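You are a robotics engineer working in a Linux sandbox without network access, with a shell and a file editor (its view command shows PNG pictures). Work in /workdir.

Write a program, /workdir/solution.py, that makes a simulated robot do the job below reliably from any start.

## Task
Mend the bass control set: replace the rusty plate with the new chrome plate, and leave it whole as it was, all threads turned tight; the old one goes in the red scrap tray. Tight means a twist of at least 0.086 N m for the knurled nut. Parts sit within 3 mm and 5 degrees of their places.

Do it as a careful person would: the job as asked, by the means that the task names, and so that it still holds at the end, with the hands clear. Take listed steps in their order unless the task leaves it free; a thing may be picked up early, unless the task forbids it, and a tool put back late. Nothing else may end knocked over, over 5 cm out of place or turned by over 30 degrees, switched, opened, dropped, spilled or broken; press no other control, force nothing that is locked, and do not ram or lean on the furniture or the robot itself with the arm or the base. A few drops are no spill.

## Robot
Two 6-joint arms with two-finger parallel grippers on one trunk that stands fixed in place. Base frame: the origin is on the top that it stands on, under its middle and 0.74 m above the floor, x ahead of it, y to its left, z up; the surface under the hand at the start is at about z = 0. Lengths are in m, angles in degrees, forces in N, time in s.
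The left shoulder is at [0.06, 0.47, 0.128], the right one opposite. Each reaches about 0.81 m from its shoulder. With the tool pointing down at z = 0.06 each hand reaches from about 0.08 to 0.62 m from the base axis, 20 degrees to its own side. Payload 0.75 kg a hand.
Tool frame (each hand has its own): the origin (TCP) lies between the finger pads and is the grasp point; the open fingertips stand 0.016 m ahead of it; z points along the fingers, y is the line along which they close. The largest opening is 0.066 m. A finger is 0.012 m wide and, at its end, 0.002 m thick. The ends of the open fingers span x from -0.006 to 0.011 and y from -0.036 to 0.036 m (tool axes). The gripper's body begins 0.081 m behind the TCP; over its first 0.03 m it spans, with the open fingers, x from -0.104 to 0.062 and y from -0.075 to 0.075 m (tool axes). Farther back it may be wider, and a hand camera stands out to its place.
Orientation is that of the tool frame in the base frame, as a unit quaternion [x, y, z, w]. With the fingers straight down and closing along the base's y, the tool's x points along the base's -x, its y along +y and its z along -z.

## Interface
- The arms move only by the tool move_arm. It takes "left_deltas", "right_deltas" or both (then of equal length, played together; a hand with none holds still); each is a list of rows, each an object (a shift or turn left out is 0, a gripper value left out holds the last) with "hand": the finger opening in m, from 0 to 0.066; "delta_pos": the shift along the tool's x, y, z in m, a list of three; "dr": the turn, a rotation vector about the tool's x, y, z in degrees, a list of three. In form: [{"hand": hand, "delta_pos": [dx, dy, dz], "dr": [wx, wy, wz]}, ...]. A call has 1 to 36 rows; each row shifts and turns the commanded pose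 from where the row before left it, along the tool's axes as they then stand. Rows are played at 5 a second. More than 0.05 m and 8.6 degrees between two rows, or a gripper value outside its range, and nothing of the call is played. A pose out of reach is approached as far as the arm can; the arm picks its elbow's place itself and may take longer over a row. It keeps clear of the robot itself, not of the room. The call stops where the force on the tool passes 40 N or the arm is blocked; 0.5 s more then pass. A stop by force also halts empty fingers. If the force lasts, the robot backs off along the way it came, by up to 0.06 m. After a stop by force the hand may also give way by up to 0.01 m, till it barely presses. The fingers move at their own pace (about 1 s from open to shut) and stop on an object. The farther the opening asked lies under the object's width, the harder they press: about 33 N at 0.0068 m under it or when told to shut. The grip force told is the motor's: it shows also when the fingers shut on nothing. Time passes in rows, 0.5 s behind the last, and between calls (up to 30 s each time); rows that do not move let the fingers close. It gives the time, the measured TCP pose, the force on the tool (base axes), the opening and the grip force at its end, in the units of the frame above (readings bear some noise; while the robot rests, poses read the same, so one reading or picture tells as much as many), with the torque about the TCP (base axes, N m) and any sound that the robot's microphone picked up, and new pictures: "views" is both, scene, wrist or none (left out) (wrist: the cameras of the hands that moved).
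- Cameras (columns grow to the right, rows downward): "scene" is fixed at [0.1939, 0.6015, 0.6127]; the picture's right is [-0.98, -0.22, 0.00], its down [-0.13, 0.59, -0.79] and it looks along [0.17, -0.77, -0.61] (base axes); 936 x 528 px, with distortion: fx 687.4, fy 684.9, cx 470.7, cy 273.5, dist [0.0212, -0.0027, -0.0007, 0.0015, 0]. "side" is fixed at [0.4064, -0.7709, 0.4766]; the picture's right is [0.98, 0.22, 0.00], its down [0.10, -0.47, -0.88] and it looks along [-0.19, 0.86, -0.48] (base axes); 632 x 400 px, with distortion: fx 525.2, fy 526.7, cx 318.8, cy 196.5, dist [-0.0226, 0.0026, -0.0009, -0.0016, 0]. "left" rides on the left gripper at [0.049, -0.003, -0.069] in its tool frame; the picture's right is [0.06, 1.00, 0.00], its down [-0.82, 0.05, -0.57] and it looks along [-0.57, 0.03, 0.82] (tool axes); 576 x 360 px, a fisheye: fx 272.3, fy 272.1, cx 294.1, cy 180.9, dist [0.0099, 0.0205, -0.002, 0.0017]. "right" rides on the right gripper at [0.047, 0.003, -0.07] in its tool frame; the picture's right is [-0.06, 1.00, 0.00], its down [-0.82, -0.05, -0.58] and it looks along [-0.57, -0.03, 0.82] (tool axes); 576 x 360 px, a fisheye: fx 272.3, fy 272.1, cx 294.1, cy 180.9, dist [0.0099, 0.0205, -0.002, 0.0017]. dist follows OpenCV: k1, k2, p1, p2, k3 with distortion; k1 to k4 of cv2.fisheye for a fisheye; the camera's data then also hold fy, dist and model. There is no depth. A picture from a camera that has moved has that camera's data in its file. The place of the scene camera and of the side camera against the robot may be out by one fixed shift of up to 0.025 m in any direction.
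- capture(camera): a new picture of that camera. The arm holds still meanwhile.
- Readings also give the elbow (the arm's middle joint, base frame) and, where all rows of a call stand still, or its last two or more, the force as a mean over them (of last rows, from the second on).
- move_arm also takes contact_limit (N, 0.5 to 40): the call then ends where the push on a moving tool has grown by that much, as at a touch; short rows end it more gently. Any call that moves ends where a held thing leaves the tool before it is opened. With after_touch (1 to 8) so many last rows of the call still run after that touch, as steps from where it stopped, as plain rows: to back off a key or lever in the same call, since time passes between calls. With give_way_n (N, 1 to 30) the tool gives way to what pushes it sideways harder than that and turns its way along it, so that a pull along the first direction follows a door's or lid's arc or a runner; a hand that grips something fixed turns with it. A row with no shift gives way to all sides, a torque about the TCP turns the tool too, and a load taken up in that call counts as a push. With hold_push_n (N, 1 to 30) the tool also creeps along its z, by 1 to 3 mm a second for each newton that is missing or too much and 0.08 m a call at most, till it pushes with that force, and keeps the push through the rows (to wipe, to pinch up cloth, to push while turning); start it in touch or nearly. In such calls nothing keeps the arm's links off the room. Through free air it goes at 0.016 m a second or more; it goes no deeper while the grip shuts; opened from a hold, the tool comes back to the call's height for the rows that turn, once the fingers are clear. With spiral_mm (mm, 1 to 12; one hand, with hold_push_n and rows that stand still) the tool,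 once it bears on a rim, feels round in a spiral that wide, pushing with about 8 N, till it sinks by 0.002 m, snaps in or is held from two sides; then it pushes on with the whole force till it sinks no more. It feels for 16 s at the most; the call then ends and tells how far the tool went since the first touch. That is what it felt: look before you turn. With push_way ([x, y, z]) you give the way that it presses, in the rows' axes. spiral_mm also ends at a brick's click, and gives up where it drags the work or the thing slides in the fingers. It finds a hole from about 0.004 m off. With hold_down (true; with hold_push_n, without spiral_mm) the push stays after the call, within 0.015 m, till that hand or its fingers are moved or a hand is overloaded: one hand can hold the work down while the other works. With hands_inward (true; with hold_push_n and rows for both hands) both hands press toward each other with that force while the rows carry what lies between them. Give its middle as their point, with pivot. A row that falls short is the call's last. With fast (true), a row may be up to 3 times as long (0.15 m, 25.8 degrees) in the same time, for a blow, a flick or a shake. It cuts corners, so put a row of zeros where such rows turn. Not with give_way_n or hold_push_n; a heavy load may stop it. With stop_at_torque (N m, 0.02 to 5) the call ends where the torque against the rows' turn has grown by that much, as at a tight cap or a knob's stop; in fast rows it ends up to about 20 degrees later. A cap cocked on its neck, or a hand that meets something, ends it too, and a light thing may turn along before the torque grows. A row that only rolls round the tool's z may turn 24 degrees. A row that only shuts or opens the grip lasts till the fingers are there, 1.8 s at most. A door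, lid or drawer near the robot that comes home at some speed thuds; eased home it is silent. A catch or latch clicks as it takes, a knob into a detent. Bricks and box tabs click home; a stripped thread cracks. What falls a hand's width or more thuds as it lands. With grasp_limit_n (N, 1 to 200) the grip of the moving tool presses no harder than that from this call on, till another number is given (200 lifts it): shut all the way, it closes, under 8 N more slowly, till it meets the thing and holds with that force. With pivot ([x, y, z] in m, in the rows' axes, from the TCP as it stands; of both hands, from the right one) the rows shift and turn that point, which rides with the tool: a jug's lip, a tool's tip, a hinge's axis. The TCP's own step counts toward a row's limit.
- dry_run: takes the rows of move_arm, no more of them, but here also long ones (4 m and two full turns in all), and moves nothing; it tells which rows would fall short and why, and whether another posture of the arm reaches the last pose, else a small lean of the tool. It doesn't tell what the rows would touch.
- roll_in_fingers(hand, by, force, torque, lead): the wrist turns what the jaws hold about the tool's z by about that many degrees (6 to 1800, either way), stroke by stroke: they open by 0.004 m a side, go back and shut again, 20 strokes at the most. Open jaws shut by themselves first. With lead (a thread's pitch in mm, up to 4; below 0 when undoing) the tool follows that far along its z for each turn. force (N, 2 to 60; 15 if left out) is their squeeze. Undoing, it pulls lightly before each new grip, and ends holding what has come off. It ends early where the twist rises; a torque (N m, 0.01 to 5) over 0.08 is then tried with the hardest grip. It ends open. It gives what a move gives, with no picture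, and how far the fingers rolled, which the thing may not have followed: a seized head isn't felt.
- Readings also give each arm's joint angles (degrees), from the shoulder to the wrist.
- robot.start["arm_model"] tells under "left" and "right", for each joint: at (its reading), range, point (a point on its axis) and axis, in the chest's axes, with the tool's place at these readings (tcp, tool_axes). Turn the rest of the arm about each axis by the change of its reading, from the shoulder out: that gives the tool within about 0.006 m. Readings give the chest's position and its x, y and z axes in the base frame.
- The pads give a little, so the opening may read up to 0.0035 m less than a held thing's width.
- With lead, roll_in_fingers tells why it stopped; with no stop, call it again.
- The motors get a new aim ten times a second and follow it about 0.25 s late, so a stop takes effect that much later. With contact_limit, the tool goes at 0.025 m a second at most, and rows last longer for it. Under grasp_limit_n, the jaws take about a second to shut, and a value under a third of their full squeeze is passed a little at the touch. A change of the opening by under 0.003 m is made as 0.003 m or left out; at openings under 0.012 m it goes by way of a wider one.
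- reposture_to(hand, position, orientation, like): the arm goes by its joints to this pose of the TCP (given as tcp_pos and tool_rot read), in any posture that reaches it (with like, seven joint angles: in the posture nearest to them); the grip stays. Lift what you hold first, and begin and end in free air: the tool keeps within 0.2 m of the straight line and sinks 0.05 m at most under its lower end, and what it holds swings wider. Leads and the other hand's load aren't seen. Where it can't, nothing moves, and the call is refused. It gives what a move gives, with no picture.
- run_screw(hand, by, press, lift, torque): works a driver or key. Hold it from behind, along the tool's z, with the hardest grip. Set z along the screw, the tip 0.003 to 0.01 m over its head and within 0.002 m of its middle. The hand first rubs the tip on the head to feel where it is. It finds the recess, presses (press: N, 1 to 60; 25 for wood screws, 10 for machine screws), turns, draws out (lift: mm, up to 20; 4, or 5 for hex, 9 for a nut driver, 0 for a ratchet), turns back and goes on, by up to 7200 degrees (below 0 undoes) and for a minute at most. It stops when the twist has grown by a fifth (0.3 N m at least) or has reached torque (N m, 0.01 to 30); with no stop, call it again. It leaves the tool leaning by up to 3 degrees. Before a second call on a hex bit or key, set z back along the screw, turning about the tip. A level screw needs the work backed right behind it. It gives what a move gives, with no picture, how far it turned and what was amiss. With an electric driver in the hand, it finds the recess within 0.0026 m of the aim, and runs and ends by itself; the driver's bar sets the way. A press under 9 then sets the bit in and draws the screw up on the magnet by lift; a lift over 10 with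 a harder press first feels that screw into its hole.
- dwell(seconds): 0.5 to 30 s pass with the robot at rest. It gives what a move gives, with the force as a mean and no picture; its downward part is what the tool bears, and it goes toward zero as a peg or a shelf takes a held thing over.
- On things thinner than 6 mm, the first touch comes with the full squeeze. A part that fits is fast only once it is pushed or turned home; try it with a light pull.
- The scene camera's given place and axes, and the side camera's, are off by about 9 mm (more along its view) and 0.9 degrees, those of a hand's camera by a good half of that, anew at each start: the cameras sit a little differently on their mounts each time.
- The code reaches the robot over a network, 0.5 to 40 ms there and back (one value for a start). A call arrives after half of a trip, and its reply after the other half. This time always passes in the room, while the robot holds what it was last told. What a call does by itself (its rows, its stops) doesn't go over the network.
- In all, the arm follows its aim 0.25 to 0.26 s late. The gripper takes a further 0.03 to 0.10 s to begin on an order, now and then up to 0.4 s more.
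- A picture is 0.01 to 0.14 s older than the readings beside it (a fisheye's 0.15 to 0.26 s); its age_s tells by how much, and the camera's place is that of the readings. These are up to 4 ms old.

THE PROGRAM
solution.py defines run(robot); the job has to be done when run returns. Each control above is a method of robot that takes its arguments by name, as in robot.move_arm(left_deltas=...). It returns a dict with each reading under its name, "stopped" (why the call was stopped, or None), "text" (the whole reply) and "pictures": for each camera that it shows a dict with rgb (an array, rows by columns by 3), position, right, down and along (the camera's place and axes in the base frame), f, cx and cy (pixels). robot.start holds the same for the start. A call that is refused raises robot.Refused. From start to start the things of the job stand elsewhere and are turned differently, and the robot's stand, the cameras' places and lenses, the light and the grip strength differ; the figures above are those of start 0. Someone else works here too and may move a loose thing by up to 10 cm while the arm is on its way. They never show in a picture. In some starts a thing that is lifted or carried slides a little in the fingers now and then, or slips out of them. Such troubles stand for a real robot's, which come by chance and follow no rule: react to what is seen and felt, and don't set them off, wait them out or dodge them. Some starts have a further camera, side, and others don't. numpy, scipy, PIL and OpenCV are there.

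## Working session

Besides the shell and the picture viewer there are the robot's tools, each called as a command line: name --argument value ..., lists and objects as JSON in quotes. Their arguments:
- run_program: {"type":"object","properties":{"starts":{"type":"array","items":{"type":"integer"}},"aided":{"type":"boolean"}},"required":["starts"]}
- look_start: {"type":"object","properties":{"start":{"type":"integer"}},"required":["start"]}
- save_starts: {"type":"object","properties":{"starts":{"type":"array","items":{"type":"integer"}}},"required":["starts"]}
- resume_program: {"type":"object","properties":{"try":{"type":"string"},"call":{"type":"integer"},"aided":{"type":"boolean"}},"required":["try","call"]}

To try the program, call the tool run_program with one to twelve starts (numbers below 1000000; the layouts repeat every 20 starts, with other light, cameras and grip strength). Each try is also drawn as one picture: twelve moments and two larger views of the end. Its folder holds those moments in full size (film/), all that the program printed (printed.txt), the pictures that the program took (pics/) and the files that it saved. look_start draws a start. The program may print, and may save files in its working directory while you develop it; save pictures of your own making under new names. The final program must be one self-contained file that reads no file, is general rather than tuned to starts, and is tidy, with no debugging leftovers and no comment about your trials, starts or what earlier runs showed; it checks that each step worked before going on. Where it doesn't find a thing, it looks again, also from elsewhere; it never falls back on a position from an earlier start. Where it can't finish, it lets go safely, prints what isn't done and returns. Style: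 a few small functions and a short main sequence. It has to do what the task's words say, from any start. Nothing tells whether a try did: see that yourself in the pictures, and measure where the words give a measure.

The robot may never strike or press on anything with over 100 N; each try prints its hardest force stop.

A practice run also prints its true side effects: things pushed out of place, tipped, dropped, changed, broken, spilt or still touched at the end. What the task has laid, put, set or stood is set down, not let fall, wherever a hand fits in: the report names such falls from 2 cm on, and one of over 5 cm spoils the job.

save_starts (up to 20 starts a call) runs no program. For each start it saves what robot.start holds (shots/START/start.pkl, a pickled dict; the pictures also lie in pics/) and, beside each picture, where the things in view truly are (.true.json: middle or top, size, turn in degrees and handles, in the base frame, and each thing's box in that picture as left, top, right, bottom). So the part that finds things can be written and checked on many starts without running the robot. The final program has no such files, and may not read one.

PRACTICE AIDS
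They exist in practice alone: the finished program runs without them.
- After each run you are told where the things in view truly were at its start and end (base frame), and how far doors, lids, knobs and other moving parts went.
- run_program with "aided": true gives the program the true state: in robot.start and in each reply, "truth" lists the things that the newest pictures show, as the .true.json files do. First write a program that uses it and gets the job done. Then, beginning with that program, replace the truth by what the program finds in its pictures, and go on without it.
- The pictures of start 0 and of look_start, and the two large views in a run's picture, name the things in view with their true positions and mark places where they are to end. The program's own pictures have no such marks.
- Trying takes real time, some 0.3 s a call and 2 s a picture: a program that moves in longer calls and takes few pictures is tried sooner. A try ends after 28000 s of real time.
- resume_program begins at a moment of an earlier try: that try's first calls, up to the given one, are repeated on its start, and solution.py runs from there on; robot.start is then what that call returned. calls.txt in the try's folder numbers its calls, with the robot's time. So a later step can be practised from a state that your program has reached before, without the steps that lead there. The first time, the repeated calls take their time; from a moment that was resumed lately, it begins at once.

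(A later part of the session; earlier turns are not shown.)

```bash
cd /workdir && cat src/b_arm.py
```

```text
# ---------------------------------------------------------------- arms

WRIST = 0.2               # from the TCP back to the wrist joint
REACH = 0.592             # from the shoulder to the wrist, with the elbow still bent
CRUISE = 0.102            # TCP height at which a carried part clears the set
JOINT_STIFFNESS = 245.0   # N m / rad


def over(frame):
    return raised(frame, max(CRUISE - frame.position[2], 0))


def rolled(tool, angle):
    """A tool frame turned about the axis of the held part; clockwise from above is positive."""
    pivot = Frame([GRIP_X, 0, 0], np.eye(3))
    return spun(tool @ pivot, angle) @ pivot.inverse()


def rows_along(path, stride, swing=8):
    rows = []
    for start, end in zip(path, path[1:]):
        spin = turn_vector(start.axes.T @ end.axes)
        count = int(max(norm(end.position - start.position) / stride, norm(spin) / swing)) + 1
        shift = start.inner(end.position) / count
        rows += [{"delta_pos": (shift @ turn(spin * k / count)).tolist(), "dr": (spin / count).tolist()}
                 for k in range(count)]
    return rows


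class Arm:
    """One arm: what it was told (aim), what its motors read (read) and where it truly is (tool)."""

    def __init__(self, robot, side):
        self.robot, self.side = robot, side
        self.sign = 1 if side == "left" else -1
        self.shoulder = np.array([0.06, 0.47 * self.sign, 0.128])
        self.note(robot.start)
        self.aim = self.read
        self.sag = np.zeros(6)                        # from the aim to the reading, at rest
        self.error = np.zeros(6)                      # from the reading to the true frame ...
        self.twist = Frame(np.zeros(3), np.eye(3))    # ... and the last joint's own part of that
        self.drag = 4.0                               # the force that friction shows on the way down
        self.held = self.load = None                  # the kind of what it carries, and its frame in the tool's
        self.tint, self.views = None, []
        shot = robot.start["pictures"][side]
        axes = Rotation.from_matrix(np.c_[shot["right"], shot["down"], shot["along"]]).as_matrix()
        self.mount = self.read.inverse() @ Frame(shot["position"], axes)

    def note(self, reply):
        self.reply = reply
        self.read = Frame(self["tcp_pos"], Rotation.from_quat(self["tool_rot"]).as_matrix())

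    def __getitem__(self, reading):
        return self.reply[f"{self.side}_{reading}"]

    @property
    def tool(self):
        return self.true(self.read)

    def true(self, read):
        return read.nudged(self.error) @ self.twist

    def aim_for(self, goal):
        return (goal @ self.twist.inverse()).nudged(-self.error).nudged(-self.sag)

    def correct(self, tool):
        """Learn that the hand is truly at this frame."""
        tilt = Rotation.align_vectors(tool.axes[:, 2], self.read.axes[:, 2])[0]
        self.error = np.r_[tool.position - self.read.position, tilt.as_rotvec(degrees=True)]
        self.twist = self.read.nudged(self.error).inverse() @ tool

    def stretch(self, goal):
        """How far the wrist would be from the shoulder."""
        return norm(goal.outer([0, 0, -WRIST]) - self.shoulder)

    def within_reach(self, goal):
        """The goal, drawn toward the shoulder as far as it has to be."""
        inward = (self.shoulder - goal.position) * [1, 1, 0]
        while self.stretch(goal) > REACH:
            goal = Frame(goal.position + 0.02 * inward, goal.axes)
        return goal

    def bearing(self, frame):
        outward = frame.outer([0, 0, -WRIST]) - self.shoulder
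        return np.degrees(np.arctan2(outward[1], outward[0]))

    def wrist_turn(self, frame):
        """The angle that the last joint takes for a frame that points about downward."""
        return wrapped(frame.yaw - self.bearing(frame))

    def route(self, goal):
        """The aims that lead to a true frame, turning the hand the way round that the wrist allows."""
        end = self.aim_for(goal)
        swing = self.wrist_turn(end) + self.bearing(end) - self.wrist_turn(self.aim) - self.bearing(self.aim)
        midway = Frame((self.aim.position + end.position) / 2, yawed(swing / 2) @ self.aim.axes)
        return [self.aim, midway, end] if abs(swing) > 60 else [self.aim, end]

    def reaches(self, goal):
        """Whether the hand can come down on a frame from above."""
        if self.stretch(over(goal)) > REACH or abs(self.wrist_turn(goal)) > 150:
            return False
        rows = rows_along(self.route(over(goal)) + [self.aim_for(goal)], stride=1, swing=180)
        return "short" not in self.robot.dry_run(**{self.side + "_deltas": rows})["text"]

    def play(self, rows, aim, **options):
        """Play rows that end at aim. Tells whether they were all played."""
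        for first in range(0, len(rows), 36):
            self.note(self.robot.move_arm(**{self.side + "_deltas": rows[first:first + 36]}, **options))
            whole = not self.reply["stopped"] and "short" not in self.reply["text"]
            if not whole:
                break
        self.aim = aim if whole else self.read.nudged(-self.sag)
        if self.held and ("left the tool" in self.reply["text"] or self["gripper_width"] < self.held.half[0]):
            self.held = None
            raise Dropped
        return whole

    def steer(self, aim, stride=0.015):
        """Lead the aim along a straight line to a new one."""
        return self.play(rows_along([self.aim, aim], stride), aim)

    def shift(self, vector):
        return self.steer(self.aim.nudged(np.r_[vector, 0, 0, 0]))

    def move(self, goal):
        path = self.route(goal)
        return self.play(rows_along(path, stride=0.03), path[-1])

    def rise(self):
        if self.tool.position[2] < CRUISE - 0.005:
            self.shift((CRUISE + 0.012 - self.tool.position[2]) * UP)

    def travel(self, goal):
        """Go over everything to the point above a goal, arriving from above."""
        self.rise()
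        self.move(raised(over(goal), 0.012))
        self.steer(raised(self.aim, -0.012), stride=0.004)

    def fingers(self, opening):
        self.held = None
        self.play([{"hand": opening}, {}, {}], self.aim)

    def grasp(self, kind):
        """Shut the fingers. Tells whether they closed on something as wide as that kind."""
        self.fingers(0)
        if -0.0045 < self["gripper_width"] - 2 * kind.half[0] < 0.002:
            self.held = kind
        return self.held is not None

    def let_go(self, opening):
        self.relax()
        self.fingers(opening)
        self.glide(raised(self.tool, 0.02))
        self.rise()

    def roll(self, angle):
        count = int(abs(angle) / 23) + 1
        return self.play([{"dr": [0, 0, angle / count]}] * count, rolled(self.aim, angle), pivot=[GRIP_X, 0, 0])

    def torque_at_rest(self):
        """The twist about the upright that the motors show, as the mean of a few readings."""
        twists = []
        for _ in range(3):
            self.note(self.robot.dwell(seconds=0.5))
            twists.append(self["torque"][2])
        return np.mean(twists)

    def relax(self):
        """Take the strain out of shoulder and elbow, so that the hand neither presses nor drifts."""
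        for _ in range(2):
            self.note(self.robot.dwell(seconds=0.6))
            wrist = self.read.outer([0, 0, -WRIST])
            axis = np.cross(UP, wrist - self.shoulder)
            change = np.zeros(6)
            for joint in (self.shoulder, self["elbow"]):
                spin = axis * (axis @ np.cross(wrist - joint, self["mean force"])) / (axis @ axis) / JOINT_STIFFNESS
                change += np.r_[np.cross(spin, self.read.position - joint), np.degrees(spin)]
            self.steer(self.aim.nudged(change))

    def glide(self, goal, push=6.0, step=0.0025):
        """Go straight up or down to a true frame in short steps, steering sideways by the readings.

        The joints keep sliding one way, so their friction does not upset the steering.
        Tells whether the goal's height was reached before the hand pushed or pulled that hard.
        """
        way = np.sign(goal.position[2] - self.tool.position[2])
        limit = self.drag + push
        for _ in range(80):
            miss = goal.beyond(self.tool)
            if way * miss[2] < 0.0009:
                return True
            rise = way * np.clip(abs(miss[2]), 0.001, step * (2 if abs(miss[2]) > 0.02 else 1))
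            sideways = np.clip(0.6 * miss[:2], -abs(rise), abs(rise))
            change = np.r_[sideways, rise, 0, 0, np.clip(0.5 * miss[5], -0.6, 0.6) * (way < 0)]
            if not self.steer(self.aim.nudged(change)) or -way * self["wrist_force"][2] > limit:
                break
            if way < 0 and miss[2] < -0.01:
                self.drag += 0.15 * np.clip(self["wrist_force"][2] - self.drag, -1, 1)
                self.sag += 0.15 * (self.read.beyond(self.aim) - self.sag)
        return False

    def touch(self, goal, push=3.5):
        """Come down on something that is expected at a true frame. Returns how much higher it was met."""
        if self.tool.position[2] < goal.position[2] + 0.006 or self.glide(raised(goal, 0.005)):
            self.glide(raised(goal, -0.007), push, step=0.0015)
        return self.tool.position[2] - goal.position[2]

    def press(self, height, push):
        """Go down unsteered, so that a taper can centre the hand: to a height, a push or a snap."""
        for _ in range(40):
            self.shift(-0.0012 * UP)
            if self.tool.position[2] < height or self["wrist_force"][2] > self.drag + push or "snap" in self.reply["text"]:
                return

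    def align(self, goal):
        """One correction of the hand's turn and of its place in plan."""
        change = goal.beyond(self.tool)
        change[2] = -0.003
        self.steer(self.aim.nudged(change))

    def picture(self):
        self.note(self.robot.dwell(seconds=0.5))
        shot = self.robot.capture(camera=self.side)["pictures"][self.side]
        held = self.held.half if self.held else (0, 0)
        return Picture(shot, self.tool, self.mount, self["gripper_width"], held, self.tint)

    def retire(self):
        """Go to the arm's own side, out of the other's way."""
        self.travel(Frame([0.25, 0.38 * self.sign, 0.2], DOWN))

    def calibrate(self):
        """Place the camera against the fingers, with the bare table behind them."""
        for x, y, pitch in ((0.25, 0.25, 20), (0.22, 0.38, 25), (0.3, 0.15, 30)):
            self.move(Frame([x, y * self.sign, 0.22], turn([0, pitch, 0]) @ DOWN))
            pictures = []
            for opening in (0.025, 0.066):
                self.fingers(opening)
                pictures.append(self.picture())
            mount, met = fit_mount(self.mount, pictures)
            if met > 0.65:
                self.mount, self.tint = mount, pictures[-1].tint
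                return
        raise Trouble(f"the {self.side} camera does not show the fingers")

    def look_around(self, eye):
        """Pictures of the table with the camera at one place high above it, each with the hand's reading."""
        views = []
        self.travel(self.within_reach(Frame(eye - 0.08 * UP, DOWN)))
        for pitch in (-24, -6, 12, 30):
            axes = turn([0, pitch, 0]) @ DOWN
            self.move(self.within_reach(Frame(eye - axes @ self.mount.position, axes)))
            views.append((self.picture(), self.read))
        self.move(self.within_reach(Frame(eye - 0.08 * UP, DOWN)))
        return views
```

```bash
cd /workdir && cat src/c_bench.py
```

```text
# ---------------------------------------------------------------- finding the way on the bench

FOUND = 0.42              # the least score of a true match
SMALL_OPENING = 0.034


class Part:
    """A part of the job: its seat on the set, and where it was last known to lie when off it."""

    def __init__(self, kind, seat, place=None):
        self.kind, self.seat, self.place = kind, seat, place


class Bench:
    """Both arms, the frames of the set's base and of the tray, and the parts."""

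    def __init__(self, robot):
        self.arms = [Arm(robot, "left"), Arm(robot, "right")]
        self.arm = self.base = self.tray = None
        self.knobs, self.nuts, self.rusty, self.chrome = [], [], None, None

    def use(self, arm):
        """Make an arm the one at work, once the other is out of its way."""
        if self.arm not in (None, arm):
            self.arm.retire()
        self.arm = arm
        return arm

    def nearest_arm(self, place):
        return self.use(min(self.arms, key=lambda arm: norm(place.position - arm.shoulder)))

    def taken(self, but):
        """Where the knobs and nuts are, but for one."""
        return [part.place or part.seat for part in self.knobs + self.nuts if part is not but]


def upright_load(depth=0.0):
    """A knob's or nut's frame in the tool's, its foot that far beyond the fingertips."""
    return Frame([GRIP_X, 0, TIP + depth], DOWN)


def plate_load(lean):
    """A plate's frame in the tool's, held across its middle by a hand that leans along it."""
    axes = (yawed(90) @ turn([0, lean, 0]) @ DOWN).T
    return Frame([GRIP_X, 0, TIP - 0.008] - axes @ (0.001 * UP), axes)


def sight(arm, base, lost=False):
    """Learn from a picture of the set where the hand truly is. Returns the picture."""
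    picture = arm.picture()
    for wide in (True,) if lost else (False, True):
        if wide:
            picture.tool = base @ find([picture], BASE, base, 0.08)[0].inverse() @ picture.tool
            picture.tool = fit_base(picture, base, 0.008, 4)[0]
        tool, (long_edges, ends, screws) = fit_base(picture, base, 0.004, 1.5)
        if long_edges >= 12 and ends + screws >= 10:
            arm.correct(tool)
            picture.tool = tool
            return picture
    raise Trouble("the set does not show where it should")


def lookout(arm, base, aside=0.0):
    """Where the hand's camera has the whole set before it."""
    return arm.within_reach(Frame(base.outer([-0.01, aside * arm.sign, 0.14]), base.axes @ DOWN))


def measure_base(arm, base):
    """The base's frame, from two sightings between which the hand goes a known way."""
    seen, read = [], []
    for aside in (0.1, 0.0):
        arm.travel(lookout(arm, base, aside))
        sight(arm, base, lost=True)
        seen.append(arm.tool)
        read.append(arm.read.position)
    ways = np.array([read[1] - read[0], seen[1].position - seen[0].position])
    angles = np.degrees(np.arctan2(ways[:, 1], ways[:, 0]))
    axes = yawed(wrapped(angles[0] - angles[1]))
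    change = Frame((read[1] - axes @ seen[1].position) * [1, 1, 0], axes)
    arm.correct(change @ seen[1])
    return change @ base


def best_match(bench, kind, near):
    """A large thing's frame from either arm's first look around, or else from a new search."""
    thing, score = max((find(arm.views, kind, near, 0.4) for arm in bench.arms), key=lambda match: match[1])
    return thing if score > FOUND else search(bench.arm, kind, near)


def survey(bench):
    """Find the set, the tray and the new plate, and tie both hands to the set."""
    views = {}
    for arm in bench.arms:
        arm.calibrate()
        arm.retire()
    for arm in bench.arms:
        views[arm] = bench.use(arm).look_around(np.array([0.25, 0.12 * arm.sign, 0.33]))
        arm.views = [picture for picture, _ in views[arm]]
    base = best_match(bench, BASE, Frame([0.3, 0, 0], np.eye(3)))
    first = bench.nearest_arm(base)
    base = bench.base = measure_base(first, base)
    for arm in sorted(bench.arms, key=lambda arm: arm is not first):
        if arm is not first:
            bench.use(arm).travel(lookout(arm, base))
            sight(arm, base, lost=True)
        for picture, read in views[arm]:
            picture.tool = arm.true(read)
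    pots = [Frame(base.outer([0, k * POT_PITCH, 0]), base.axes) for k in (-1, 0, 1)]
    bench.knobs = [Part(KNOB, raised(pot, KNOB_FOOT)) for pot in pots]
    bench.nuts = [Part(NUT, raised(pot, PLATE_TOP)) for pot in pots]
    bench.rusty = Part(RUSTY, raised(base, PLATE_TOP - 0.002))
    bench.chrome = Part(CHROME, bench.rusty.seat, best_match(bench, CHROME, base))
    bench.tray = best_match(bench, TRAY, base)


def search(arm, kind, near, avoid=()):
    """Look for a thing that is not where it was: from above that place, then from all round it."""
    for x, y, radius in ((0, 0, 0.14), (-0.06, 0.1, 0.3), (-0.06, -0.1, 0.3), (0, 0.2 * arm.sign, 0.45)):
        eye = np.r_[np.clip(near.position[0] + x, 0.2, 0.3), near.position[1] + y, 0.27]
        thing, score = find([picture for picture, _ in arm.look_around(eye)], kind, near, radius, avoid)
        if score > FOUND:
            return thing
    raise Trouble(f"the {kind.name} was not found")


def hover(arm, kind, thing, grip, avoid=()):
    """Bring the hand over a loose thing, wherever it is by now; grip(thing) is the hand's frame at it."""
    for _ in range(6):
        arm.travel(grip(thing))
        seen, score = find([arm.picture()], kind, thing, 0.03, avoid)
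        if score < FOUND:
            seen = search(arm, kind, thing, avoid)
        elif norm(seen.position - thing.position) < 0.008 and abs(wrapped(seen.yaw - thing.yaw)) < 7:
            return seen
        thing = seen
    raise Trouble(f"the hand did not get over the {kind.name}")


def facing(arm, goal, yaw):
    """How far the last joint has to roll a hand at goal to give it that yaw."""
    return arm.wrist_turn(goal) - wrapped(yaw - arm.bearing(goal))


def approach(bench, goal):
    """Bring the hand truly over a goal on the set, which it sights while facing it. Returns the picture."""
    arm = bench.arm
    swing = facing(arm, goal, bench.base.yaw)
    for _ in range(3):
        arm.travel(raised(over(rolled(goal, swing)), PLATE_HALF[1] * norm(goal.axes[:2, 2])))
        before = arm.tool
        picture = sight(arm, bench.base)
        change = arm.tool.beyond(before)
        if norm(change[:3]) < 0.003 and norm(change[3:]) < 1.5:
            break
    if abs(swing) > 10:
        arm.roll(-swing)
    arm.align(goal)
    return picture


def free_spots(bench, part):
    """Places on the bare table which the arm at work reaches, the nearest to a part's seat first."""
    arm, base = bench.arm, bench.base
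    steps = np.arange(-0.3, 0.3, 0.004)
    points = base.outer(grid(steps, steps, [0])).reshape(len(steps), -1, 3)
    bare = cv2.medianBlur(np.uint8(plan_view(arm.views, "table", points) > 0), 3)
    room = 0.004 * cv2.distanceTransform(bare, cv2.DIST_L2, 5)
    spots = points[(room > 0.04) & (points[..., 0] < base.position[0])]
    for place in bench.taken(but=part):
        spots = spots[norm(spots[:, :2] - place.position[:2]) > 0.044]
    while len(spots):
        spot = Frame(spots[norm(spots - part.seat.position).argmin()], base.axes)
        if arm.reaches(spot @ upright_load().inverse()):
            yield spot
        spots = spots[norm(spots - spot.position) > 0.015]
```

```bash
cd /workdir && cat src/d_job.py
```

```text
# ---------------------------------------------------------------- knobs and nuts

STROKE = 270              # degrees that the wrist turns between two grips
NUT_OPENING = 0.026
CLEARANCE = 0.0022        # of the turning fingertips over the plate
TIGHT = 0.086             # N m


def fit_small(picture, kind, camera, thing, between=None):
    """Correct a knob's or nut's frame across its axis; between is the gap that it shows through."""
    if kind is KNOB:
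        layer, edges = picture.light, knob_outline(thing.inner(camera.position))
    else:
        layer, edges = picture.blue, nut_outline()
    if between:
        edges = edges[:, abs(edges[0, :, 1]) < between / 2 - 0.0025]
    return fit_outline(picture, layer, camera, thing, edges, [0.003, 0.002, 1e-5, 0.01, 0.01, 0.01], (6, 4, 3, 2))


def look_at_load(arm, picture):
    """Where a held knob or nut sits in the fingers, if the picture tells."""
    load, met = fit_small(picture, arm.held, arm.mount, arm.load, between=arm["gripper_width"])
    return load if met > 0.4 else arm.load


def park(bench, part):
    """Stand the held knob or nut on a free place on the table."""
    arm = bench.arm
    around = grid(*2 * [np.linspace(-0.024, 0.024, 13)], [0])
    for spot in free_spots(bench, part):
        goal = spot @ arm.load.inverse()
        arm.travel(goal)
        if (plan_view([arm.picture()], "table", spot.outer(around)) < -0.5).mean() < 0.05:
            arm.align(goal)
            arm.touch(goal)
            part.place = levelled(arm.tool @ arm.load, 0)
            arm.let_go(SMALL_OPENING)
            part.place = hover(arm, part.kind, part.place, upright_grip, bench.taken(but=part))
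            return
    raise Trouble(f"there is no room for the {part.kind.name}")


def upright_grip(thing):
    return thing @ upright_load().inverse()


def pick_up(bench, part):
    """Take a knob or nut from the table, with the fingertips level with its foot."""
    arm, kind = bench.arm, part.kind
    arm.fingers(SMALL_OPENING)
    part.place = hover(arm, kind, part.place, upright_grip, bench.taken(but=part))
    arm.align(upright_grip(part.place))
    arm.glide(raised(upright_grip(part.place), 0.035))
    picture = arm.picture()
    seen, score = find([picture], kind, part.place, 0.008)
    if score < FOUND:
        raise Trouble(f"the {kind.name} is no longer under the hand")
    part.place = fit_small(picture, kind, arm.tool @ arm.mount, seen)[0]
    arm.touch(upright_grip(part.place))
    arm.relax()
    if not arm.grasp(kind):
        raise Trouble(f"the fingers missed the {kind.name}")
    arm.load = upright_load()
    arm.glide(raised(arm.tool, 0.01))
    arm.load = look_at_load(arm, arm.picture())


def lower_on_shaft(bench, seat, slack):
    """Thread the held knob or nut over its shaft, till it bears within slack of the seat."""
    arm = bench.arm
    goal = seat @ arm.load.inverse()
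    approach(bench, goal)
    if arm.touch(goal) > slack:
        raise Trouble(f"the {arm.held.name} did not go over its shaft")


def pull_knob(bench, knob):
    arm = bench.arm
    arm.load = upright_load(0.002)
    goal = knob.seat @ arm.load.inverse()
    arm.fingers(SMALL_OPENING)
    approach(bench, goal)
    if not arm.glide(goal):
        raise Trouble("the fingers did not get beside the knob")
    arm.relax()
    if not arm.grasp(KNOB) or not arm.glide(raised(arm.tool, 0.016), push=25):
        raise Trouble("the knob did not come off")


def push_knob(bench, knob):
    arm = bench.arm
    lower_on_shaft(bench, knob.seat, slack=0.004)
    if "snap" not in arm.reply["text"]:
        arm.press(KNOB_FOOT + TIP - 0.004, push=22)
    if "snap" not in arm.reply["text"]:
        raise Trouble("the knob did not snap home")
    knob.place = None
    arm.let_go(SMALL_OPENING)


def stroke_start(arm, seat, wrist_turn):
    """The seat, turned so that a hand that holds a nut on it has its wrist at that angle."""
    return spun(seat, wrist_turn - arm.wrist_turn(upright_grip(seat)))


def get_round_nut(bench, nut, wrist_turn):
    """Bring the open fingers round a nut on its shaft, just clear of the plate, which they feel for."""
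    arm = bench.arm
    goal = upright_grip(stroke_start(arm, nut.seat, wrist_turn))
    arm.fingers(NUT_OPENING)
    approach(bench, goal)
    above = arm.touch(goal)
    if abs(above) > 0.003:
        raise Trouble("the fingers did not get beside the nut")
    arm.error[2] -= above
    arm.glide(raised(goal, CLEARANCE), step=0.0015)
    arm.relax()


def regrip(arm, nut, wrist_turn, height=CLEARANCE):
    """Let the nut go, turn the wrist to the start of a stroke, and take the nut again."""
    arm.fingers(NUT_OPENING)
    arm.roll(arm.wrist_turn(arm.tool) - wrist_turn)
    arm.shift(0.6 * (nut.seat.outer(height * UP) - arm.tool.outer([GRIP_X, 0, TIP])))
    if not arm.grasp(NUT):
        raise Trouble("the nut is not between the fingers")


def turn_nut(arm, angle):
    """Turn a nut that is on its shaft, where it cannot fall. Tells whether the fingers still have it."""
    arm.held = None
    return arm.roll(angle) and arm["gripper_width"] > NUT.half[0]


def undo_nut(bench, nut):
    arm = bench.arm
    get_round_nut(bench, nut, -STROKE / 2)
    for turned in range(0, 2 * THREAD_TURN, STROKE):
        regrip(arm, nut, -STROKE / 2, CLEARANCE + 0.003 * min(turned / THREAD_TURN, 1))
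        if turn_nut(arm, -STROKE) and turned + STROKE > THREAD_TURN:
            arm.held, arm.load = NUT, upright_load(arm.tool.position[2] - TIP - THREAD_TOP)
            if arm.glide(raised(arm.tool, 0.004), step=0.0015) and arm.glide(raised(arm.tool, 0.014)):
                return
            arm.relax()
    raise Trouble("the nut did not come off")


def start_nut(bench, nut):
    arm = bench.arm
    lower_on_shaft(bench, levelled(stroke_start(arm, nut.seat, STROKE / 2), THREAD_TOP), slack=0.008)
    turn_nut(arm, STROKE)
    nut.place, nut.twists = None, []
    arm.let_go(NUT_OPENING)


def tighten_stroke(arm, twists):
    """One stroke in short steps. Tells whether the twist has risen well over that of the free nut."""
    excess = 0
    while arm.wrist_turn(arm.tool) > -STROKE / 2 and turn_nut(arm, 10):
        twists.append(arm["torque"][2])
        excess = max(excess + twists[-1] - np.median(twists) - TIGHT, 0)
        if excess > 2 * TIGHT:
            return True
    return excess > TIGHT and arm["gripper_width"] < NUT.half[0]


def tighten_nut(bench, nut):
    """Run the nut down in whole strokes, and feel for the plate in the last ones."""
    arm = bench.arm
    get_round_nut(bench, nut, STROKE / 2)
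    for _ in range(14):
        regrip(arm, nut, STROKE / 2)
        if (len(nut.twists) + 3) * STROKE < THREAD_TURN:
            turn_nut(arm, STROKE)
            nut.twists.append(arm["torque"][2])
        elif tighten_stroke(arm, nut.twists):
            arm.fingers(NUT_OPENING)
            arm.let_go(NUT_OPENING)
            return
    raise Trouble("the nut does not get tight")


def drive_nut(bench, nut):
    start_nut(bench, nut)
    tighten_nut(bench, nut)


# ---------------------------------------------------------------- plates

PLATE_OPENING = 0.046


def either_way(arm, thing, load):
    """The hand's frame that has a plate at thing, whichever way round it reaches best; or None."""
    goals = [spun(thing, angle) @ load.inverse() for angle in (0, 180)]
    goals.sort(key=lambda goal: arm.stretch(goal) + 1e-4 * abs(arm.wrist_turn(goal)))
    return next((goal for goal in goals if arm.reaches(goal)), None)


def plate_goal(arm, thing):
    goal = either_way(arm, thing, arm.load)
    if goal is None:
        raise Trouble("the plate's place is out of reach")
    return goal


def choose_plate_grip(bench, *places):
    """Set to work the arm, with the most upright hand, that can have a plate at all these places."""
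    bench.arm.retire()
    for lean in (0, 8, -8, 16, -16, 24, -24):
        for arm in sorted(bench.arms, key=lambda arm: sum(norm(place.position - arm.shoulder) for place in places)):
            if all(either_way(arm, place, plate_load(lean)) for place in places):
                bench.use(arm).load = plate_load(lean)
                return arm
    raise Trouble("no arm reaches both of the plate's places")


def across_tray(arm, tray):
    """Where the hand sees the tray past the plate that it carries."""
    goal = plate_goal(arm, raised(tray, 0.01))
    view = raised(rolled(goal, 90 * np.sign(arm.wrist_turn(goal))), 0.13)
    return arm.within_reach(view @ Frame([0.015, 0, 0], np.eye(3)))


def scrap_rusty_plate(bench):
    rusty = bench.rusty
    arm = choose_plate_grip(bench, rusty.seat, raised(bench.tray, 0.01))
    goal = plate_goal(arm, rusty.seat)
    arm.fingers(PLATE_OPENING)
    approach(bench, goal)
    if not arm.glide(goal):
        raise Trouble("the fingers did not get beside the rusty plate")
    arm.relax()
    if not arm.grasp(RUSTY) or not arm.glide(raised(arm.tool, 0.028), push=10):
        raise Trouble("the rusty plate did not come off")
    bench.tray = hover(arm, TRAY, bench.tray, lambda tray: across_tray(arm, tray))
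    goal = plate_goal(arm, raised(bench.tray, 0.01))
    arm.travel(goal)
    arm.touch(goal)
    arm.let_go(0.038)
    arm.picture()


def look_at_chrome(arm, plate, spread):
    picture = arm.picture()
    seen, met = fit_outline(picture, picture.blue, arm.tool @ arm.mount, plate, plate_outline(), spread,
                            (14, 10, 6, 3, 2, 2))
    if met < 0.4:
        raise Trouble("the chrome plate is no longer under the hand")
    plate = levelled(seen, plate.position[2])
    arm.correct(plate @ seen.inverse() @ arm.tool)
    return plate


def look_at_held_plate(arm, picture):
    """Where the chrome plate sits in the fingers, if the picture tells."""
    load, met = fit_outline(picture, picture.blue, arm.mount, arm.load, plate_outline(),
                            [0.002, 0.0007, 0.003, 1, 4, 1.5], (12, 8, 5, 3, 2, 2))
    return load if met > 0.35 else arm.load


def look_at_laid_plate(bench, seat):
    """The frame of the chrome plate, once it has been let go on the pots."""
    picture = approach(bench, upright_grip(bench.base))
    plate, met = fit_outline(picture, picture.blue, picture.tool @ picture.mount, seat, plate_outline(holes=()),
                             [0.002, 0.002, 0.006, 2, 4, 1.5], (14, 10, 6, 3, 2, 2))
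    if met < 0.5:
        raise Trouble("the chrome plate does not lie on the pots")
    return plate


def take_chrome_plate(bench):
    chrome = bench.chrome
    arm = choose_plate_grip(bench, raised(chrome.place, 0.018), chrome.seat)
    arm.fingers(PLATE_OPENING)
    chrome.place = hover(arm, CHROME, chrome.place, lambda plate: plate_goal(arm, raised(plate, 0.018)))
    plate = plate_goal(arm, raised(chrome.place, 0.018)) @ arm.load
    plate = look_at_chrome(arm, plate, [0.005, 0.005, 0.002, 0.5, 0.7, 3])
    arm.align(plate @ arm.load.inverse())
    arm.glide(raised(plate, 0.03) @ arm.load.inverse())
    plate = look_at_chrome(arm, plate, [0.002, 0.002, 0.002, 0.5, 0.7, 1])
    arm.glide(plate @ arm.load.inverse())
    arm.relax()
    if not arm.grasp(CHROME):
        raise Trouble("the fingers missed the chrome plate")
    arm.glide(raised(arm.tool, 0.015))
    arm.load = look_at_held_plate(arm, arm.picture())


def seat_chrome_plate(bench):
    """Lower the plate over the shafts and let it slide down the bushings; where it catches, shift it."""
    arm = bench.arm
    seat = plate_goal(arm, bench.chrome.seat) @ arm.load
    arm.rise()
    arm.shift([min(seat.position[0] - arm.tool.position[0], 0), 0, 0])
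    load = look_at_held_plate(arm, approach(bench, seat @ arm.load.inverse()))
    if norm(load.position - arm.load.position) > 0.0014:
        arm.load = load
    goal = seat @ arm.load.inverse()
    for _ in range(6):
        arm.glide(raised(goal, 0.013))
        if arm.tool.position[2] > goal.position[2] + 0.02:
            raise Trouble("the chrome plate did not go over the shafts")
        arm.let_go(PLATE_OPENING)
        plate = look_at_laid_plate(bench, seat)
        if plate.position[2] < seat.position[2] + 0.0022:
            return
        arm.travel(goal)
        arm.glide(raised(goal, plate.position[2] - seat.position[2]))
        arm.relax()
        if not arm.grasp(CHROME) or not arm.glide(raised(goal, 0.036), push=10):
            raise Trouble("the chrome plate is stuck on the bushings")
        goal = seat @ levelled(plate, seat.position[2]).inverse() @ goal
    raise Trouble("the chrome plate does not go down on the pots")


def fit_chrome_plate(bench):
    take_chrome_plate(bench)
    seat_chrome_plate(bench)


# ---------------------------------------------------------------- the job

def take_off(bench, part, remove):
    bench.nearest_arm(part.seat)
    remove(bench, part)
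    park(bench, part)


def put_back(bench, part, fasten):
    bench.nearest_arm(part.seat)
    pick_up(bench, part)
    fasten(bench, part)


def run(robot):
    bench = Bench(robot)
    survey(bench)
    for knob in bench.knobs:
        take_off(bench, knob, pull_knob)
    for nut in reversed(bench.nuts):
        take_off(bench, nut, undo_nut)
    scrap_rusty_plate(bench)
    fit_chrome_plate(bench)
    for nut in reversed(bench.nuts):
        put_back(bench, nut, drive_nut)
    for knob in bench.knobs:
        put_back(bench, knob, push_knob)
    bench.arm.retire()
```

```bash
cd /workdir && cat exp/harness.py; cat mk.sh; cat exp/x2.py; cat t_log.py; cat lg.py
```

```text
import pickle as _pk, os as _os, traceback as _tb, time as _time
np.set_printoptions(precision=2,suppress=True,linewidth=200)
LOG=[]; ARMS={}; TRACE=[]; SPY=[None]; BENCH=[None]; DEPTH=[0]
_init=Arm.__init__
def _init2(s,robot,side): _init(s,robot,side); ARMS[side]=s
Arm.__init__=_init2
_binit=Bench.__init__
def _binit2(s,robot): _binit(s,robot); BENCH[0]=s
Bench.__init__=_binit2
def tr(*a): TRACE.append('%4d %s'%(SPY[0].n,'  '*DEPTH[0])+' '.join(str(x) for x in a))
def _plain(v):
    if isinstance(v,Frame): return ('F',v.position,v.axes)
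    if isinstance(v,Kind): return ('K',v.name)
    if isinstance(v,Arm): return ('A',v.side)
    if isinstance(v,Part): return ('Q',_plain(vars(v)))
    if isinstance(v,Picture): return ('P',v.shot,_plain(v.tool),_plain(v.mount),v.opening,v.held,v.tint)
    if isinstance(v,dict): return {k:_plain(x) for k,x in v.items()}
    if isinstance(v,list): return [_plain(x) for x in v]
    if isinstance(v,tuple): return ('T',[_plain(x) for x in v])
    return v
def _live(v):
    if isinstance(v,tuple):
        if v[0]=='F': return Frame(v[1],v[2])
        if v[0]=='K': return [k for k in globals().values() if isinstance(k,Kind) and k.name==v[1]][0]
        if v[0]=='A': return ARMS[v[1]]
        if v[0]=='Q': q=Part.__new__(Part); vars(q).update(_live(v[1])); return q
        if v[0]=='P': return Picture(v[1],_live(v[2]),_live(v[3]),*v[4:])
        return tuple(_live(x) for x in v[1])
    if isinstance(v,dict): return {k:_live(x) for k,x in v.items()}
    if isinstance(v,list): return [_live(x) for x in v]
    return v
_pinit=Picture.__init__
def _pinit2(s,shot,*a): _pinit(s,shot,*a); s.shot=shot
Picture.__init__=_pinit2
STATES={}
def _snap():
    b=BENCH[0]
    STATES[SPY[0].n]=dict(bench=_plain(vars(b)),arms={a.side:_plain({k:v for k,v in vars(a).items() if k not in('robot','reply')}) for a in b.arms})
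def restore(robot,run,n):
    S=_pk.load(open('/workdir/runs/%s/log.pkl'%run,'rb'))['states'][n]; robot.n=n
    b=Bench.__new__(Bench); BENCH[0]=b
    for side in S['arms']: a=Arm.__new__(Arm); a.robot=robot; ARMS[side]=a
    for side,v in S['arms'].items(): vars(ARMS[side]).update(_live(v)); ARMS[side].note(robot.dwell(seconds=0.5))
    vars(b).update(_live(S['bench'])); return b
class Spy:
    def __init__(s,robot): s._r=robot; s.start=robot.start; s.Refused=robot.Refused; s.n=0; SPY[0]=s
    def __getattr__(s,name):
        f=getattr(s._r,name)
        def call(**k):
            r=f(**k); s.n+=1
            rec=dict(n=s.n,name=name,k=k,r=dict(r))
            if name=='capture':
                a=ARMS.get(k['camera'])
                if a is not None: rec['arm']=dict(read=(a.read.position,a.read.axes),tool=(a.tool.position,a.tool.axes),error=a.error.copy(),mount=(a.mount.position,a.mount.axes),opening=a['gripper_width'],side=a.side,held=tuple(a.held.half) if a.held else (0,0),tint=a.tint,load=(a.load.position,a.load.axes) if a.load else None)
            LOG.append(rec)
            if name=='dry_run':
                if 'short' in r['text']: tr('[dry]',r['text'][:160].replace('\n',' / '))
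            elif name!='capture' and text(r): tr('[%s] %s'%(name,text(r)[:200]))
            return r
        return call
def truth(robot,name): return [t for t in robot.start['truth'] if t['name']==name]
def text(r): return ' / '.join(l for l in r['text'].split('\n') if l and not l.startswith(('left_','right_','chest','time','left joints','right joints')))
def mm(v): return (np.asarray(v)*1000).round(1)
def err(a): return np.r_[a.error*[1e3,1e3,1e3,1,1,1],turn_vector(a.twist.axes)[2]].round(1)
def fr(f): return '%s %s'%(mm(f.position),turn_vector(f.axes@(DOWN if f.axes[2,2]<0 else np.eye(3))).round(1))
def state(a): return '%s tip %s F %s w %.1f'%(a.side[0],mm(a.tool.outer([GRIP_X,0,TIP])),np.array(a['wrist_force']).round(0),a['gripper_width']*1e3)
def _wrap(owner,name,say):
    f=getattr(owner,name) if owner else globals().get(name)
    if f is None: return
    def g(*a,**k):
        r=f(*a,**k); m=say(r,*a,**k)
        if m: tr(name,m)
        return r
    setattr(owner,name,g) if owner else globals().__setitem__(name,g)
def _step(name):
    f=globals().get(name)
    if f is None: return
    def g(*a,**k):
        if DEPTH[0]==0 and BENCH[0] and name!='survey': _snap()
        tr('>>',name,*[x.kind.name+str(mm(x.seat.position[1])) for x in a if isinstance(x,Part)]); DEPTH[0]+=1
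        try: return f(*a,**k)
        except Trouble as e:
            if not getattr(e,'told',0): e.told=1; tr('!!',name,repr(e)); print(SPY[0].n,name,repr(e))
            raise
        finally: DEPTH[0]-=1
    globals()[name]=g
_wrap(None,'find',lambda r,p,k,near,rad,*a,**kw:'%s r%d %s d %s s %.2f'%(k.name,rad*1e3,fr(r[0]),mm(r[0].position-near.position)[:2],r[1]))
_wrap(None,'fit_base',lambda r,p,*a:'%s d %s'%(r[1],(r[0].beyond(p.tool)*[1e3,1e3,1e3,1,1,1]).round(1)))
_wrap(None,'fit_outline',lambda r,p,l,c,t,*a:'%s d %s q %.2f'%(fr(r[0]),(r[0].beyond(t)*[1e3,1e3,1e3,1,1,1]).round(1),r[1]))
_wrap(None,'fit_mount',lambda r,*a:'%.2f'%r[1])
_wrap(None,'measure_base',lambda r,*a:fr(r))
_wrap(Arm,'correct',lambda r,a,t:'%s %s'%(a.side[0],err(a)))
_wrap(Arm,'glide',lambda r,a,g,*x,**k:'%s miss %s %s'%(r,(a.tool.beyond(g)*[1e3,1e3,1e3,1,1,1]).round(1),state(a)))
_wrap(Arm,'press',lambda r,a,h,*x,**k:'dz %.1f %s'%((a.tool.position[2]-h)*1e3,state(a)))
_wrap(Arm,'touch',lambda r,*a,**k:'%.1f'%(r*1e3))
_wrap(Arm,'grasp',lambda r,a,k:'%s %s'%(r,state(a)))
_wrap(Arm,'roll',lambda r,a,x,**k:'%d tz %.2f j %d %s'%(x,a['torque'][2],a['joint angles'][6],state(a)) if a['gripper_width']<0.02 else '')
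_wrap(Arm,'torque_at_rest',lambda r,a:'%.3f'%r)
for _n in 'survey take_off put_back park pick_up pull_knob push_knob undo_nut drive_nut scrap_rusty_plate fit_chrome_plate search approach hover choose_plate_grip start_nut tighten_nut take_chrome_plate seat_chrome_plate replace_plate persist stand_up'.split(): _step(_n)
_run=run
def run(robot):
    spy=Spy(robot); t0=_time.time()
    try: globals().get('main',_run)(spy)
    except Trouble as e: print("END",repr(e))
    except Exception: print(_tb.format_exc()[-500:]); tr(_tb.format_exc())
    finally:
        print('calls',spy.n,'real',round(_time.time()-t0))
        _pk.dump(dict(log=LOG,start=dict(robot.start),states=STATES),open('log.pkl','wb')); open('trace.txt','w').write('\n'.join(TRACE)+'\n')
#!/bin/bash
cd /workdir; cat src/*.py exp/harness.py "$@" > solution.py; python3 -m py_compile solution.py

def main(robot):
    bench=restore(robot,'026_start1',834)
    fit_chrome_plate(bench)
    for nut in reversed(bench.nuts):
        put_back(bench, nut, drive_nut)
    for knob in bench.knobs:
        put_back(bench, knob, push_knob)
    bench.arm.retire()
import sys,pickle,numpy as np
from scipy.spatial.transform import Rotation as Rot
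np.set_printoptions(precision=1,suppress=True,linewidth=200)
D=pickle.load(open(sys.argv[1]+'/log.pkl','rb')); a,b=int(sys.argv[2]),int(sys.argv[3])
h='left'
for l in D['log']:
    for s in ('left','right'):
        if s+'_deltas' in l['k']: h=s
    if not a<=l['n']<=b: continue
    r=l['r']
    if l['name']=='dry_run': continue
    if l['name']=='capture': print(l['n'],'capture',l['k']['camera'],l['arm']['error']*[1e3,1e3,1e3,1,1,1] if 'arm' in l else ''); continue
    R=Rot.from_quat(r[h+'_tool_rot']).as_matrix(); rows=l['k'].get(h+'_deltas',[])
    d=R@np.sum([x.get('delta_pos',[0,0,0]) for x in rows]+[[0,0,0]],axis=0); w=R@np.sum([x.get('dr',[0,0,0]) for x in rows]+[[0,0,0]],axis=0)
    print(l['n'],h[0],l['name'][:5],len(rows),'d',d*1000,'w',w if abs(w).max()>0.05 else '','p',np.array(r[h+'_tcp_pos'])*1000,'F',np.array(r.get(h+'_mean force',r[h+'_wrist_force'])),'tz',r[h+'_torque'][2],'o',r[h+'_gripper_width'])
import sys,glob,pickle,numpy as np
from PIL import Image, ImageDraw
for f in sorted(glob.glob('/workdir/src/*.py')): exec(open(f).read())
np.set_printoptions(precision=2,suppress=True,linewidth=200)
def caps(run):
    D=pickle.load(open(run+'/log.pkl','rb')); out=[]
    for l in D['log']:
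        if l['name']=='capture' and 'arm' in l:
            a=l['arm']; out.append(dict(n=l['n'],shot=l['r']['pictures'][a['side']],read=Frame(*a['read']),error=a['error'],tool=Frame(*a['tool']) if 'tool' in a else Frame(*a['read']).nudged(a['error']),mount=Frame(*a['mount']),opening=a['opening'],side=a['side'],held=a.get('held',(0,0)),tint=a.get('tint')))
    return out,D
def overlay(shot,pts,met=None,s=3,crop=None):
    im=Image.fromarray(shot['rgb']).resize((576*s,360*s),Image.BICUBIC); d=ImageDraw.Draw(im)
    for i,p in enumerate(pts):
        x,y=(p+0.5)*s; d.ellipse([x-1.5,y-1.5,x+1.5,y+1.5],fill=(0,255,0) if met is None or met[i] else (255,0,255))
    return im.crop([c*s for c in crop]) if crop else im
def tile(ims,cols,out='/workdir/pics/m1.png'):
    w=max(m.width for m in ims);h=max(m.height for m in ims)
    W=Image.new('RGB',(w*cols,h*((len(ims)+cols-1)//cols)))
    for i,m in enumerate(ims): W.paste(m,((i%cols)*w,(i//cols)*h))
    W.save(out)
def pic(c): return Picture(c['shot'],c['tool'],c['mount'],c['opening'],c['held'],c.get('tint'))
```

```bash
cd /workdir && ls runs | tail -12 && tail -30 runs/034_start6/trace.txt && echo ---- && tail -25 runs/034_start7/trace.txt && echo ---- && tail -25 runs/034_start10/trace.txt
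```

```text
030_start1
031_start1
032_start1
033_start0
034_start10
034_start13
034_start14
034_start2
034_start3
034_start5
034_start6
034_start7
1606       roll 10 tz 0.17 j 94 r tip [317.5 -93.6  37.3] F [ 5.  4. -1.] w 14.7
1607       roll 10 tz 0.19 j 104 r tip [317.4 -93.8  37.2] F [ 7. 10. -0.] w 14.7
1608       roll 10 tz 0.15 j 114 r tip [317.4 -93.8  37.2] F [5. 5. 0.] w 14.7
1609       roll 10 tz 0.12 j 124 r tip [317.3 -93.8  37.2] F [4. 6. 0.] w 14.7
1610       roll 10 tz 0.09 j 134 r tip [317.4 -93.8  37.1] F [ 5.  5. -0.] w 14.7
1614       grasp True r tip [317.1 -93.8  37.7] F [ 7. 10.  0.] w 14.7
1615       roll 10 tz 0.21 j -125 r tip [317.1 -93.8  37.7] F [ 4.  5. -0.] w 14.5
1616       roll 10 tz 0.32 j -116 r tip [317.1 -93.9  37.7] F [ 1.  1. -2.] w 14.5
1617       roll 10 tz 0.39 j -106 r tip [317.  -93.8  37.7] F [-1. -1. -4.] w 14.5
1635       glide True miss [-0.4 -0.3 -0.1 -1.1  0.6 -0. ] r tip [315.4 -96.3  58. ] F [-1.  1. -6.] w 25.6
1636 >> put_back knob-94.2
1636   >> pick_up knob-94.2
1637     >> hover
1641       find knob r30 [251.3 -92.6   0. ] [ 0.   0.  -0.5] d [0. 0.] s 0.83
1655     glide True miss [-0.1 -0.4  0.4  0.3 -0.2  0.4] r tip [251.3 -92.9  35.4] F [-2.  1.  3.] w 33.6
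1657     find knob r8 [251.3 -92.6   0. ] [ 0.   0.  -0.5] d [0. 0.] s 0.86
1657     fit_outline [250.2 -92.1  -0. ] [-0.  -0.  -0.5] d [-1.1  0.4 -0.  -0.  -0.  -0. ] q 0.97
1667     glide True miss [-0.8 -0.1 -0.4  0.4 -0.2 -0.2] r tip [249.5 -92.2   4.6] F [0. 0. 3.] w 33.6
1671     glide False miss [-0.5  0.6  7.2  0.4 -0.2  0.1] r tip [249.8 -91.5   0.2] F [2. 4. 8.] w 33.8
1671     touch 0.2
1676     grasp True r tip [251.  -88.6   0.3] F [ 2.  5. -0.] w 18.9
1683     glide True miss [ 0.   0.2  0.6 -1.   0.6 -0. ] r tip [250.8 -88.7  10.9] F [-0. -2. -6.] w 18.9
1685     fit_outline [ 3.4 -0.  16. ] [-0. -0.  0.] d [ 0.4 -0.   0.  -0.  -0.   0. ] q 0.88
1685   >> push_knob knob-94.2
1685     >> approach
1690       fit_base [26 22 26] d [-0.   0.   1.6 -0.2 -0.1 -0.1]
1690       correct r [ 0.6  0.1  0.3 -0.1 -0.6 -0.   0.6]
1701     glide False miss [ 1.1  0.2  7.  -0.3  0.  -0.4] r tip [319. -94.  56.] F [ 4.  4. 11.] w 18.9
1701     touch 12.0
1701     !! push_knob Trouble('the knob did not go over its shaft')
----
1100       roll 10 tz 0.19 j -105 l tip [264.7 111.4  38.2] F [ 3. -9.  1.] w 14.6
1101       roll 10 tz 0.14 j -115 l tip [264.7 111.8  38.2] F [ 3. -9.  0.] w 14.6
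1102       roll 10 tz 0.15 j -125 l tip [264.7 111.9  38. ] F [ 1. -7.  0.] w 14.6
1103       roll 10 tz 0.17 j -135 l tip [264.7 112.2  38.1] F [ 2. -6.  1.] w 14.6
1104       roll 10 tz 0.15 j -145 l tip [264.9 112.4  38.1] F [ 2. -8.  2.] w 14.6
1108       grasp True l tip [266.3 111.7  39.4] F [ 4. -8.  1.] w 15.0
1109       roll 10 tz 0.22 j 124 l tip [266.3 112.   39.4] F [ 1. -2. -0.] w 14.6
1110       roll 10 tz 0.26 j 114 l tip [266.7 111.8  39.4] F [ 0. -0.  0.] w 14.6
1111       roll 10 tz 0.29 j 104 l tip [266.8 111.9  39.4] F [-1. -0.  0.] w 14.6
1112       roll 10 tz 0.38 j 94 l tip [266.9 112.1  39.1] F [-0. -1. -0.] w 14.6
1128       glide True miss [ 0.2  0.3 -0.4  1.   0.5 -0.1] l tip [266.7 113.5  58.9] F [ 0. -0. -6.] w 25.8
1129 >> put_back nut59.9
1129   >> pick_up nut59.9
1130     >> hover
1134       find nut r30 [143.  107.4   0. ] [0.  0.  0.5] d [-0.8  0. ] s 0.80
1135     [move_arm] left hand out of reach, approached as far as the arm can: row 1 (row 1: the arm would meet the robot's body; short by 0.003 m and 0.0 degrees)
1136     [move_arm] left hand out of reach, approached as far as the arm can: row 1 (row 1: the arm would meet the robot's body; short by 0.005 m and 0.0 degrees)
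1136     glide False miss [ 3.5  2.3 49.3 -0.1 -0.2  0.7] l tip [146.6 109.7  84.3] F [1. 1. 3.] w 33.7
1138     find nut r8 [143.8 108.2   0. ] [0.  0.  0.5] d [0.8 0.8] s 0.83
1138     fit_outline [143.5 108.1  -0. ] [-0.   0.   0.5] d [-0.3 -0.1 -0.  -0.   0.  -0. ] q 0.62
1139     [move_arm] left hand out of reach, approached as far as the arm can: row 1 (row 1: the arm would meet the robot's body; short by 0.006 m and 0.0 degrees)
1139     glide False miss [ 2.8  1.7 78.9  0.  -0.2  0.7] l tip [146.4 109.8  83.9] F [1. 0. 3.] w 33.7
1139     touch 83.9
1144     grasp False l tip [145.8 109.5  83.4] F [ 0. -3.  0.] w 0.0
1144     !! pick_up Trouble('the fingers missed the nut')
----
 240     >> approach
 244       fit_base [48 20 24] d [ 0.1 -2.2 -0.9  0.   0.4  0.1]
 244       correct l [ 6.9  2.6  0.8  2.5  2.7 -0.   4.1]
 257     glide True miss [-0.3 -0.  -0.8  0.   0.  -0.1] l tip [368.5   5.6  45.2] F [ 3. -5.  3.] w 33.4
 262     grasp True l tip [369.    5.6  45. ] F [ 0. -1.  0.] w 18.9
 265     [move_arm] heard: pop
 270     glide True miss [ 0.1 -0.3  1.9  0.5  0.1 -0. ] l tip [369.1   5.5  62.9] F [-7.  9. -2.] w 18.9
 270   >> park knob5.6
 297     glide True miss [-0.1  0.1 -0.3 -1.1 -0.8 -0.1] l tip [297.    6.9   6.7] F [-1. -1.  4.] w 18.9
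 303     glide False miss [ 0.2  0.5  6.1 -0.7 -0.8  0. ] l tip [297.3   7.4   1.1] F [-4.  7.  7.] w 18.9
 303     touch -0.9
 319     glide True miss [ 0.4  0.3  0.1  1.6  0.7 -0. ] l tip [298.2   4.5  21.9] F [ 0. -1. -6.] w 33.8
 320     >> hover
 324       find knob r30 [298.1   4.9   0. ] [ 0.   0.  -1.2] d [ 0.8 -2.4] s 0.62
 324 >> take_off nut5.6
 324   >> undo_nut nut5.6
 325     >> approach
 330       fit_base [38 19 22] d [-0.3 -0.1  0.2  0.1 -0.  -0. ]
 330       correct l [6.7 2.5 1.1 2.6 2.7 0.  4.2]
 344     glide True miss [-1.3  0.9 -1.6 -0.7 -0.4 -0.1] l tip [367.6   6.3  39.4] F [ 4. -8.  1.] w 25.8
 350     glide False miss [-0.2 -1.6  8.4 -1.  -0.5 -0.1] l tip [368.8   3.7  37.4] F [ 3. -6.  8.] w 26.2
 350     touch 1.4
 360     glide True miss [-0.2  3.5  0.  -0.4 -0.1  0.1] l tip [368.7   9.   38.2] F [-4.  8. -3.] w 25.8
 368     grasp False l tip [369.2   5.5  43.7] F [ 1. -0.  3.] w 5.8
 368     !! undo_nut Trouble('the nut is not between the fingers')
```

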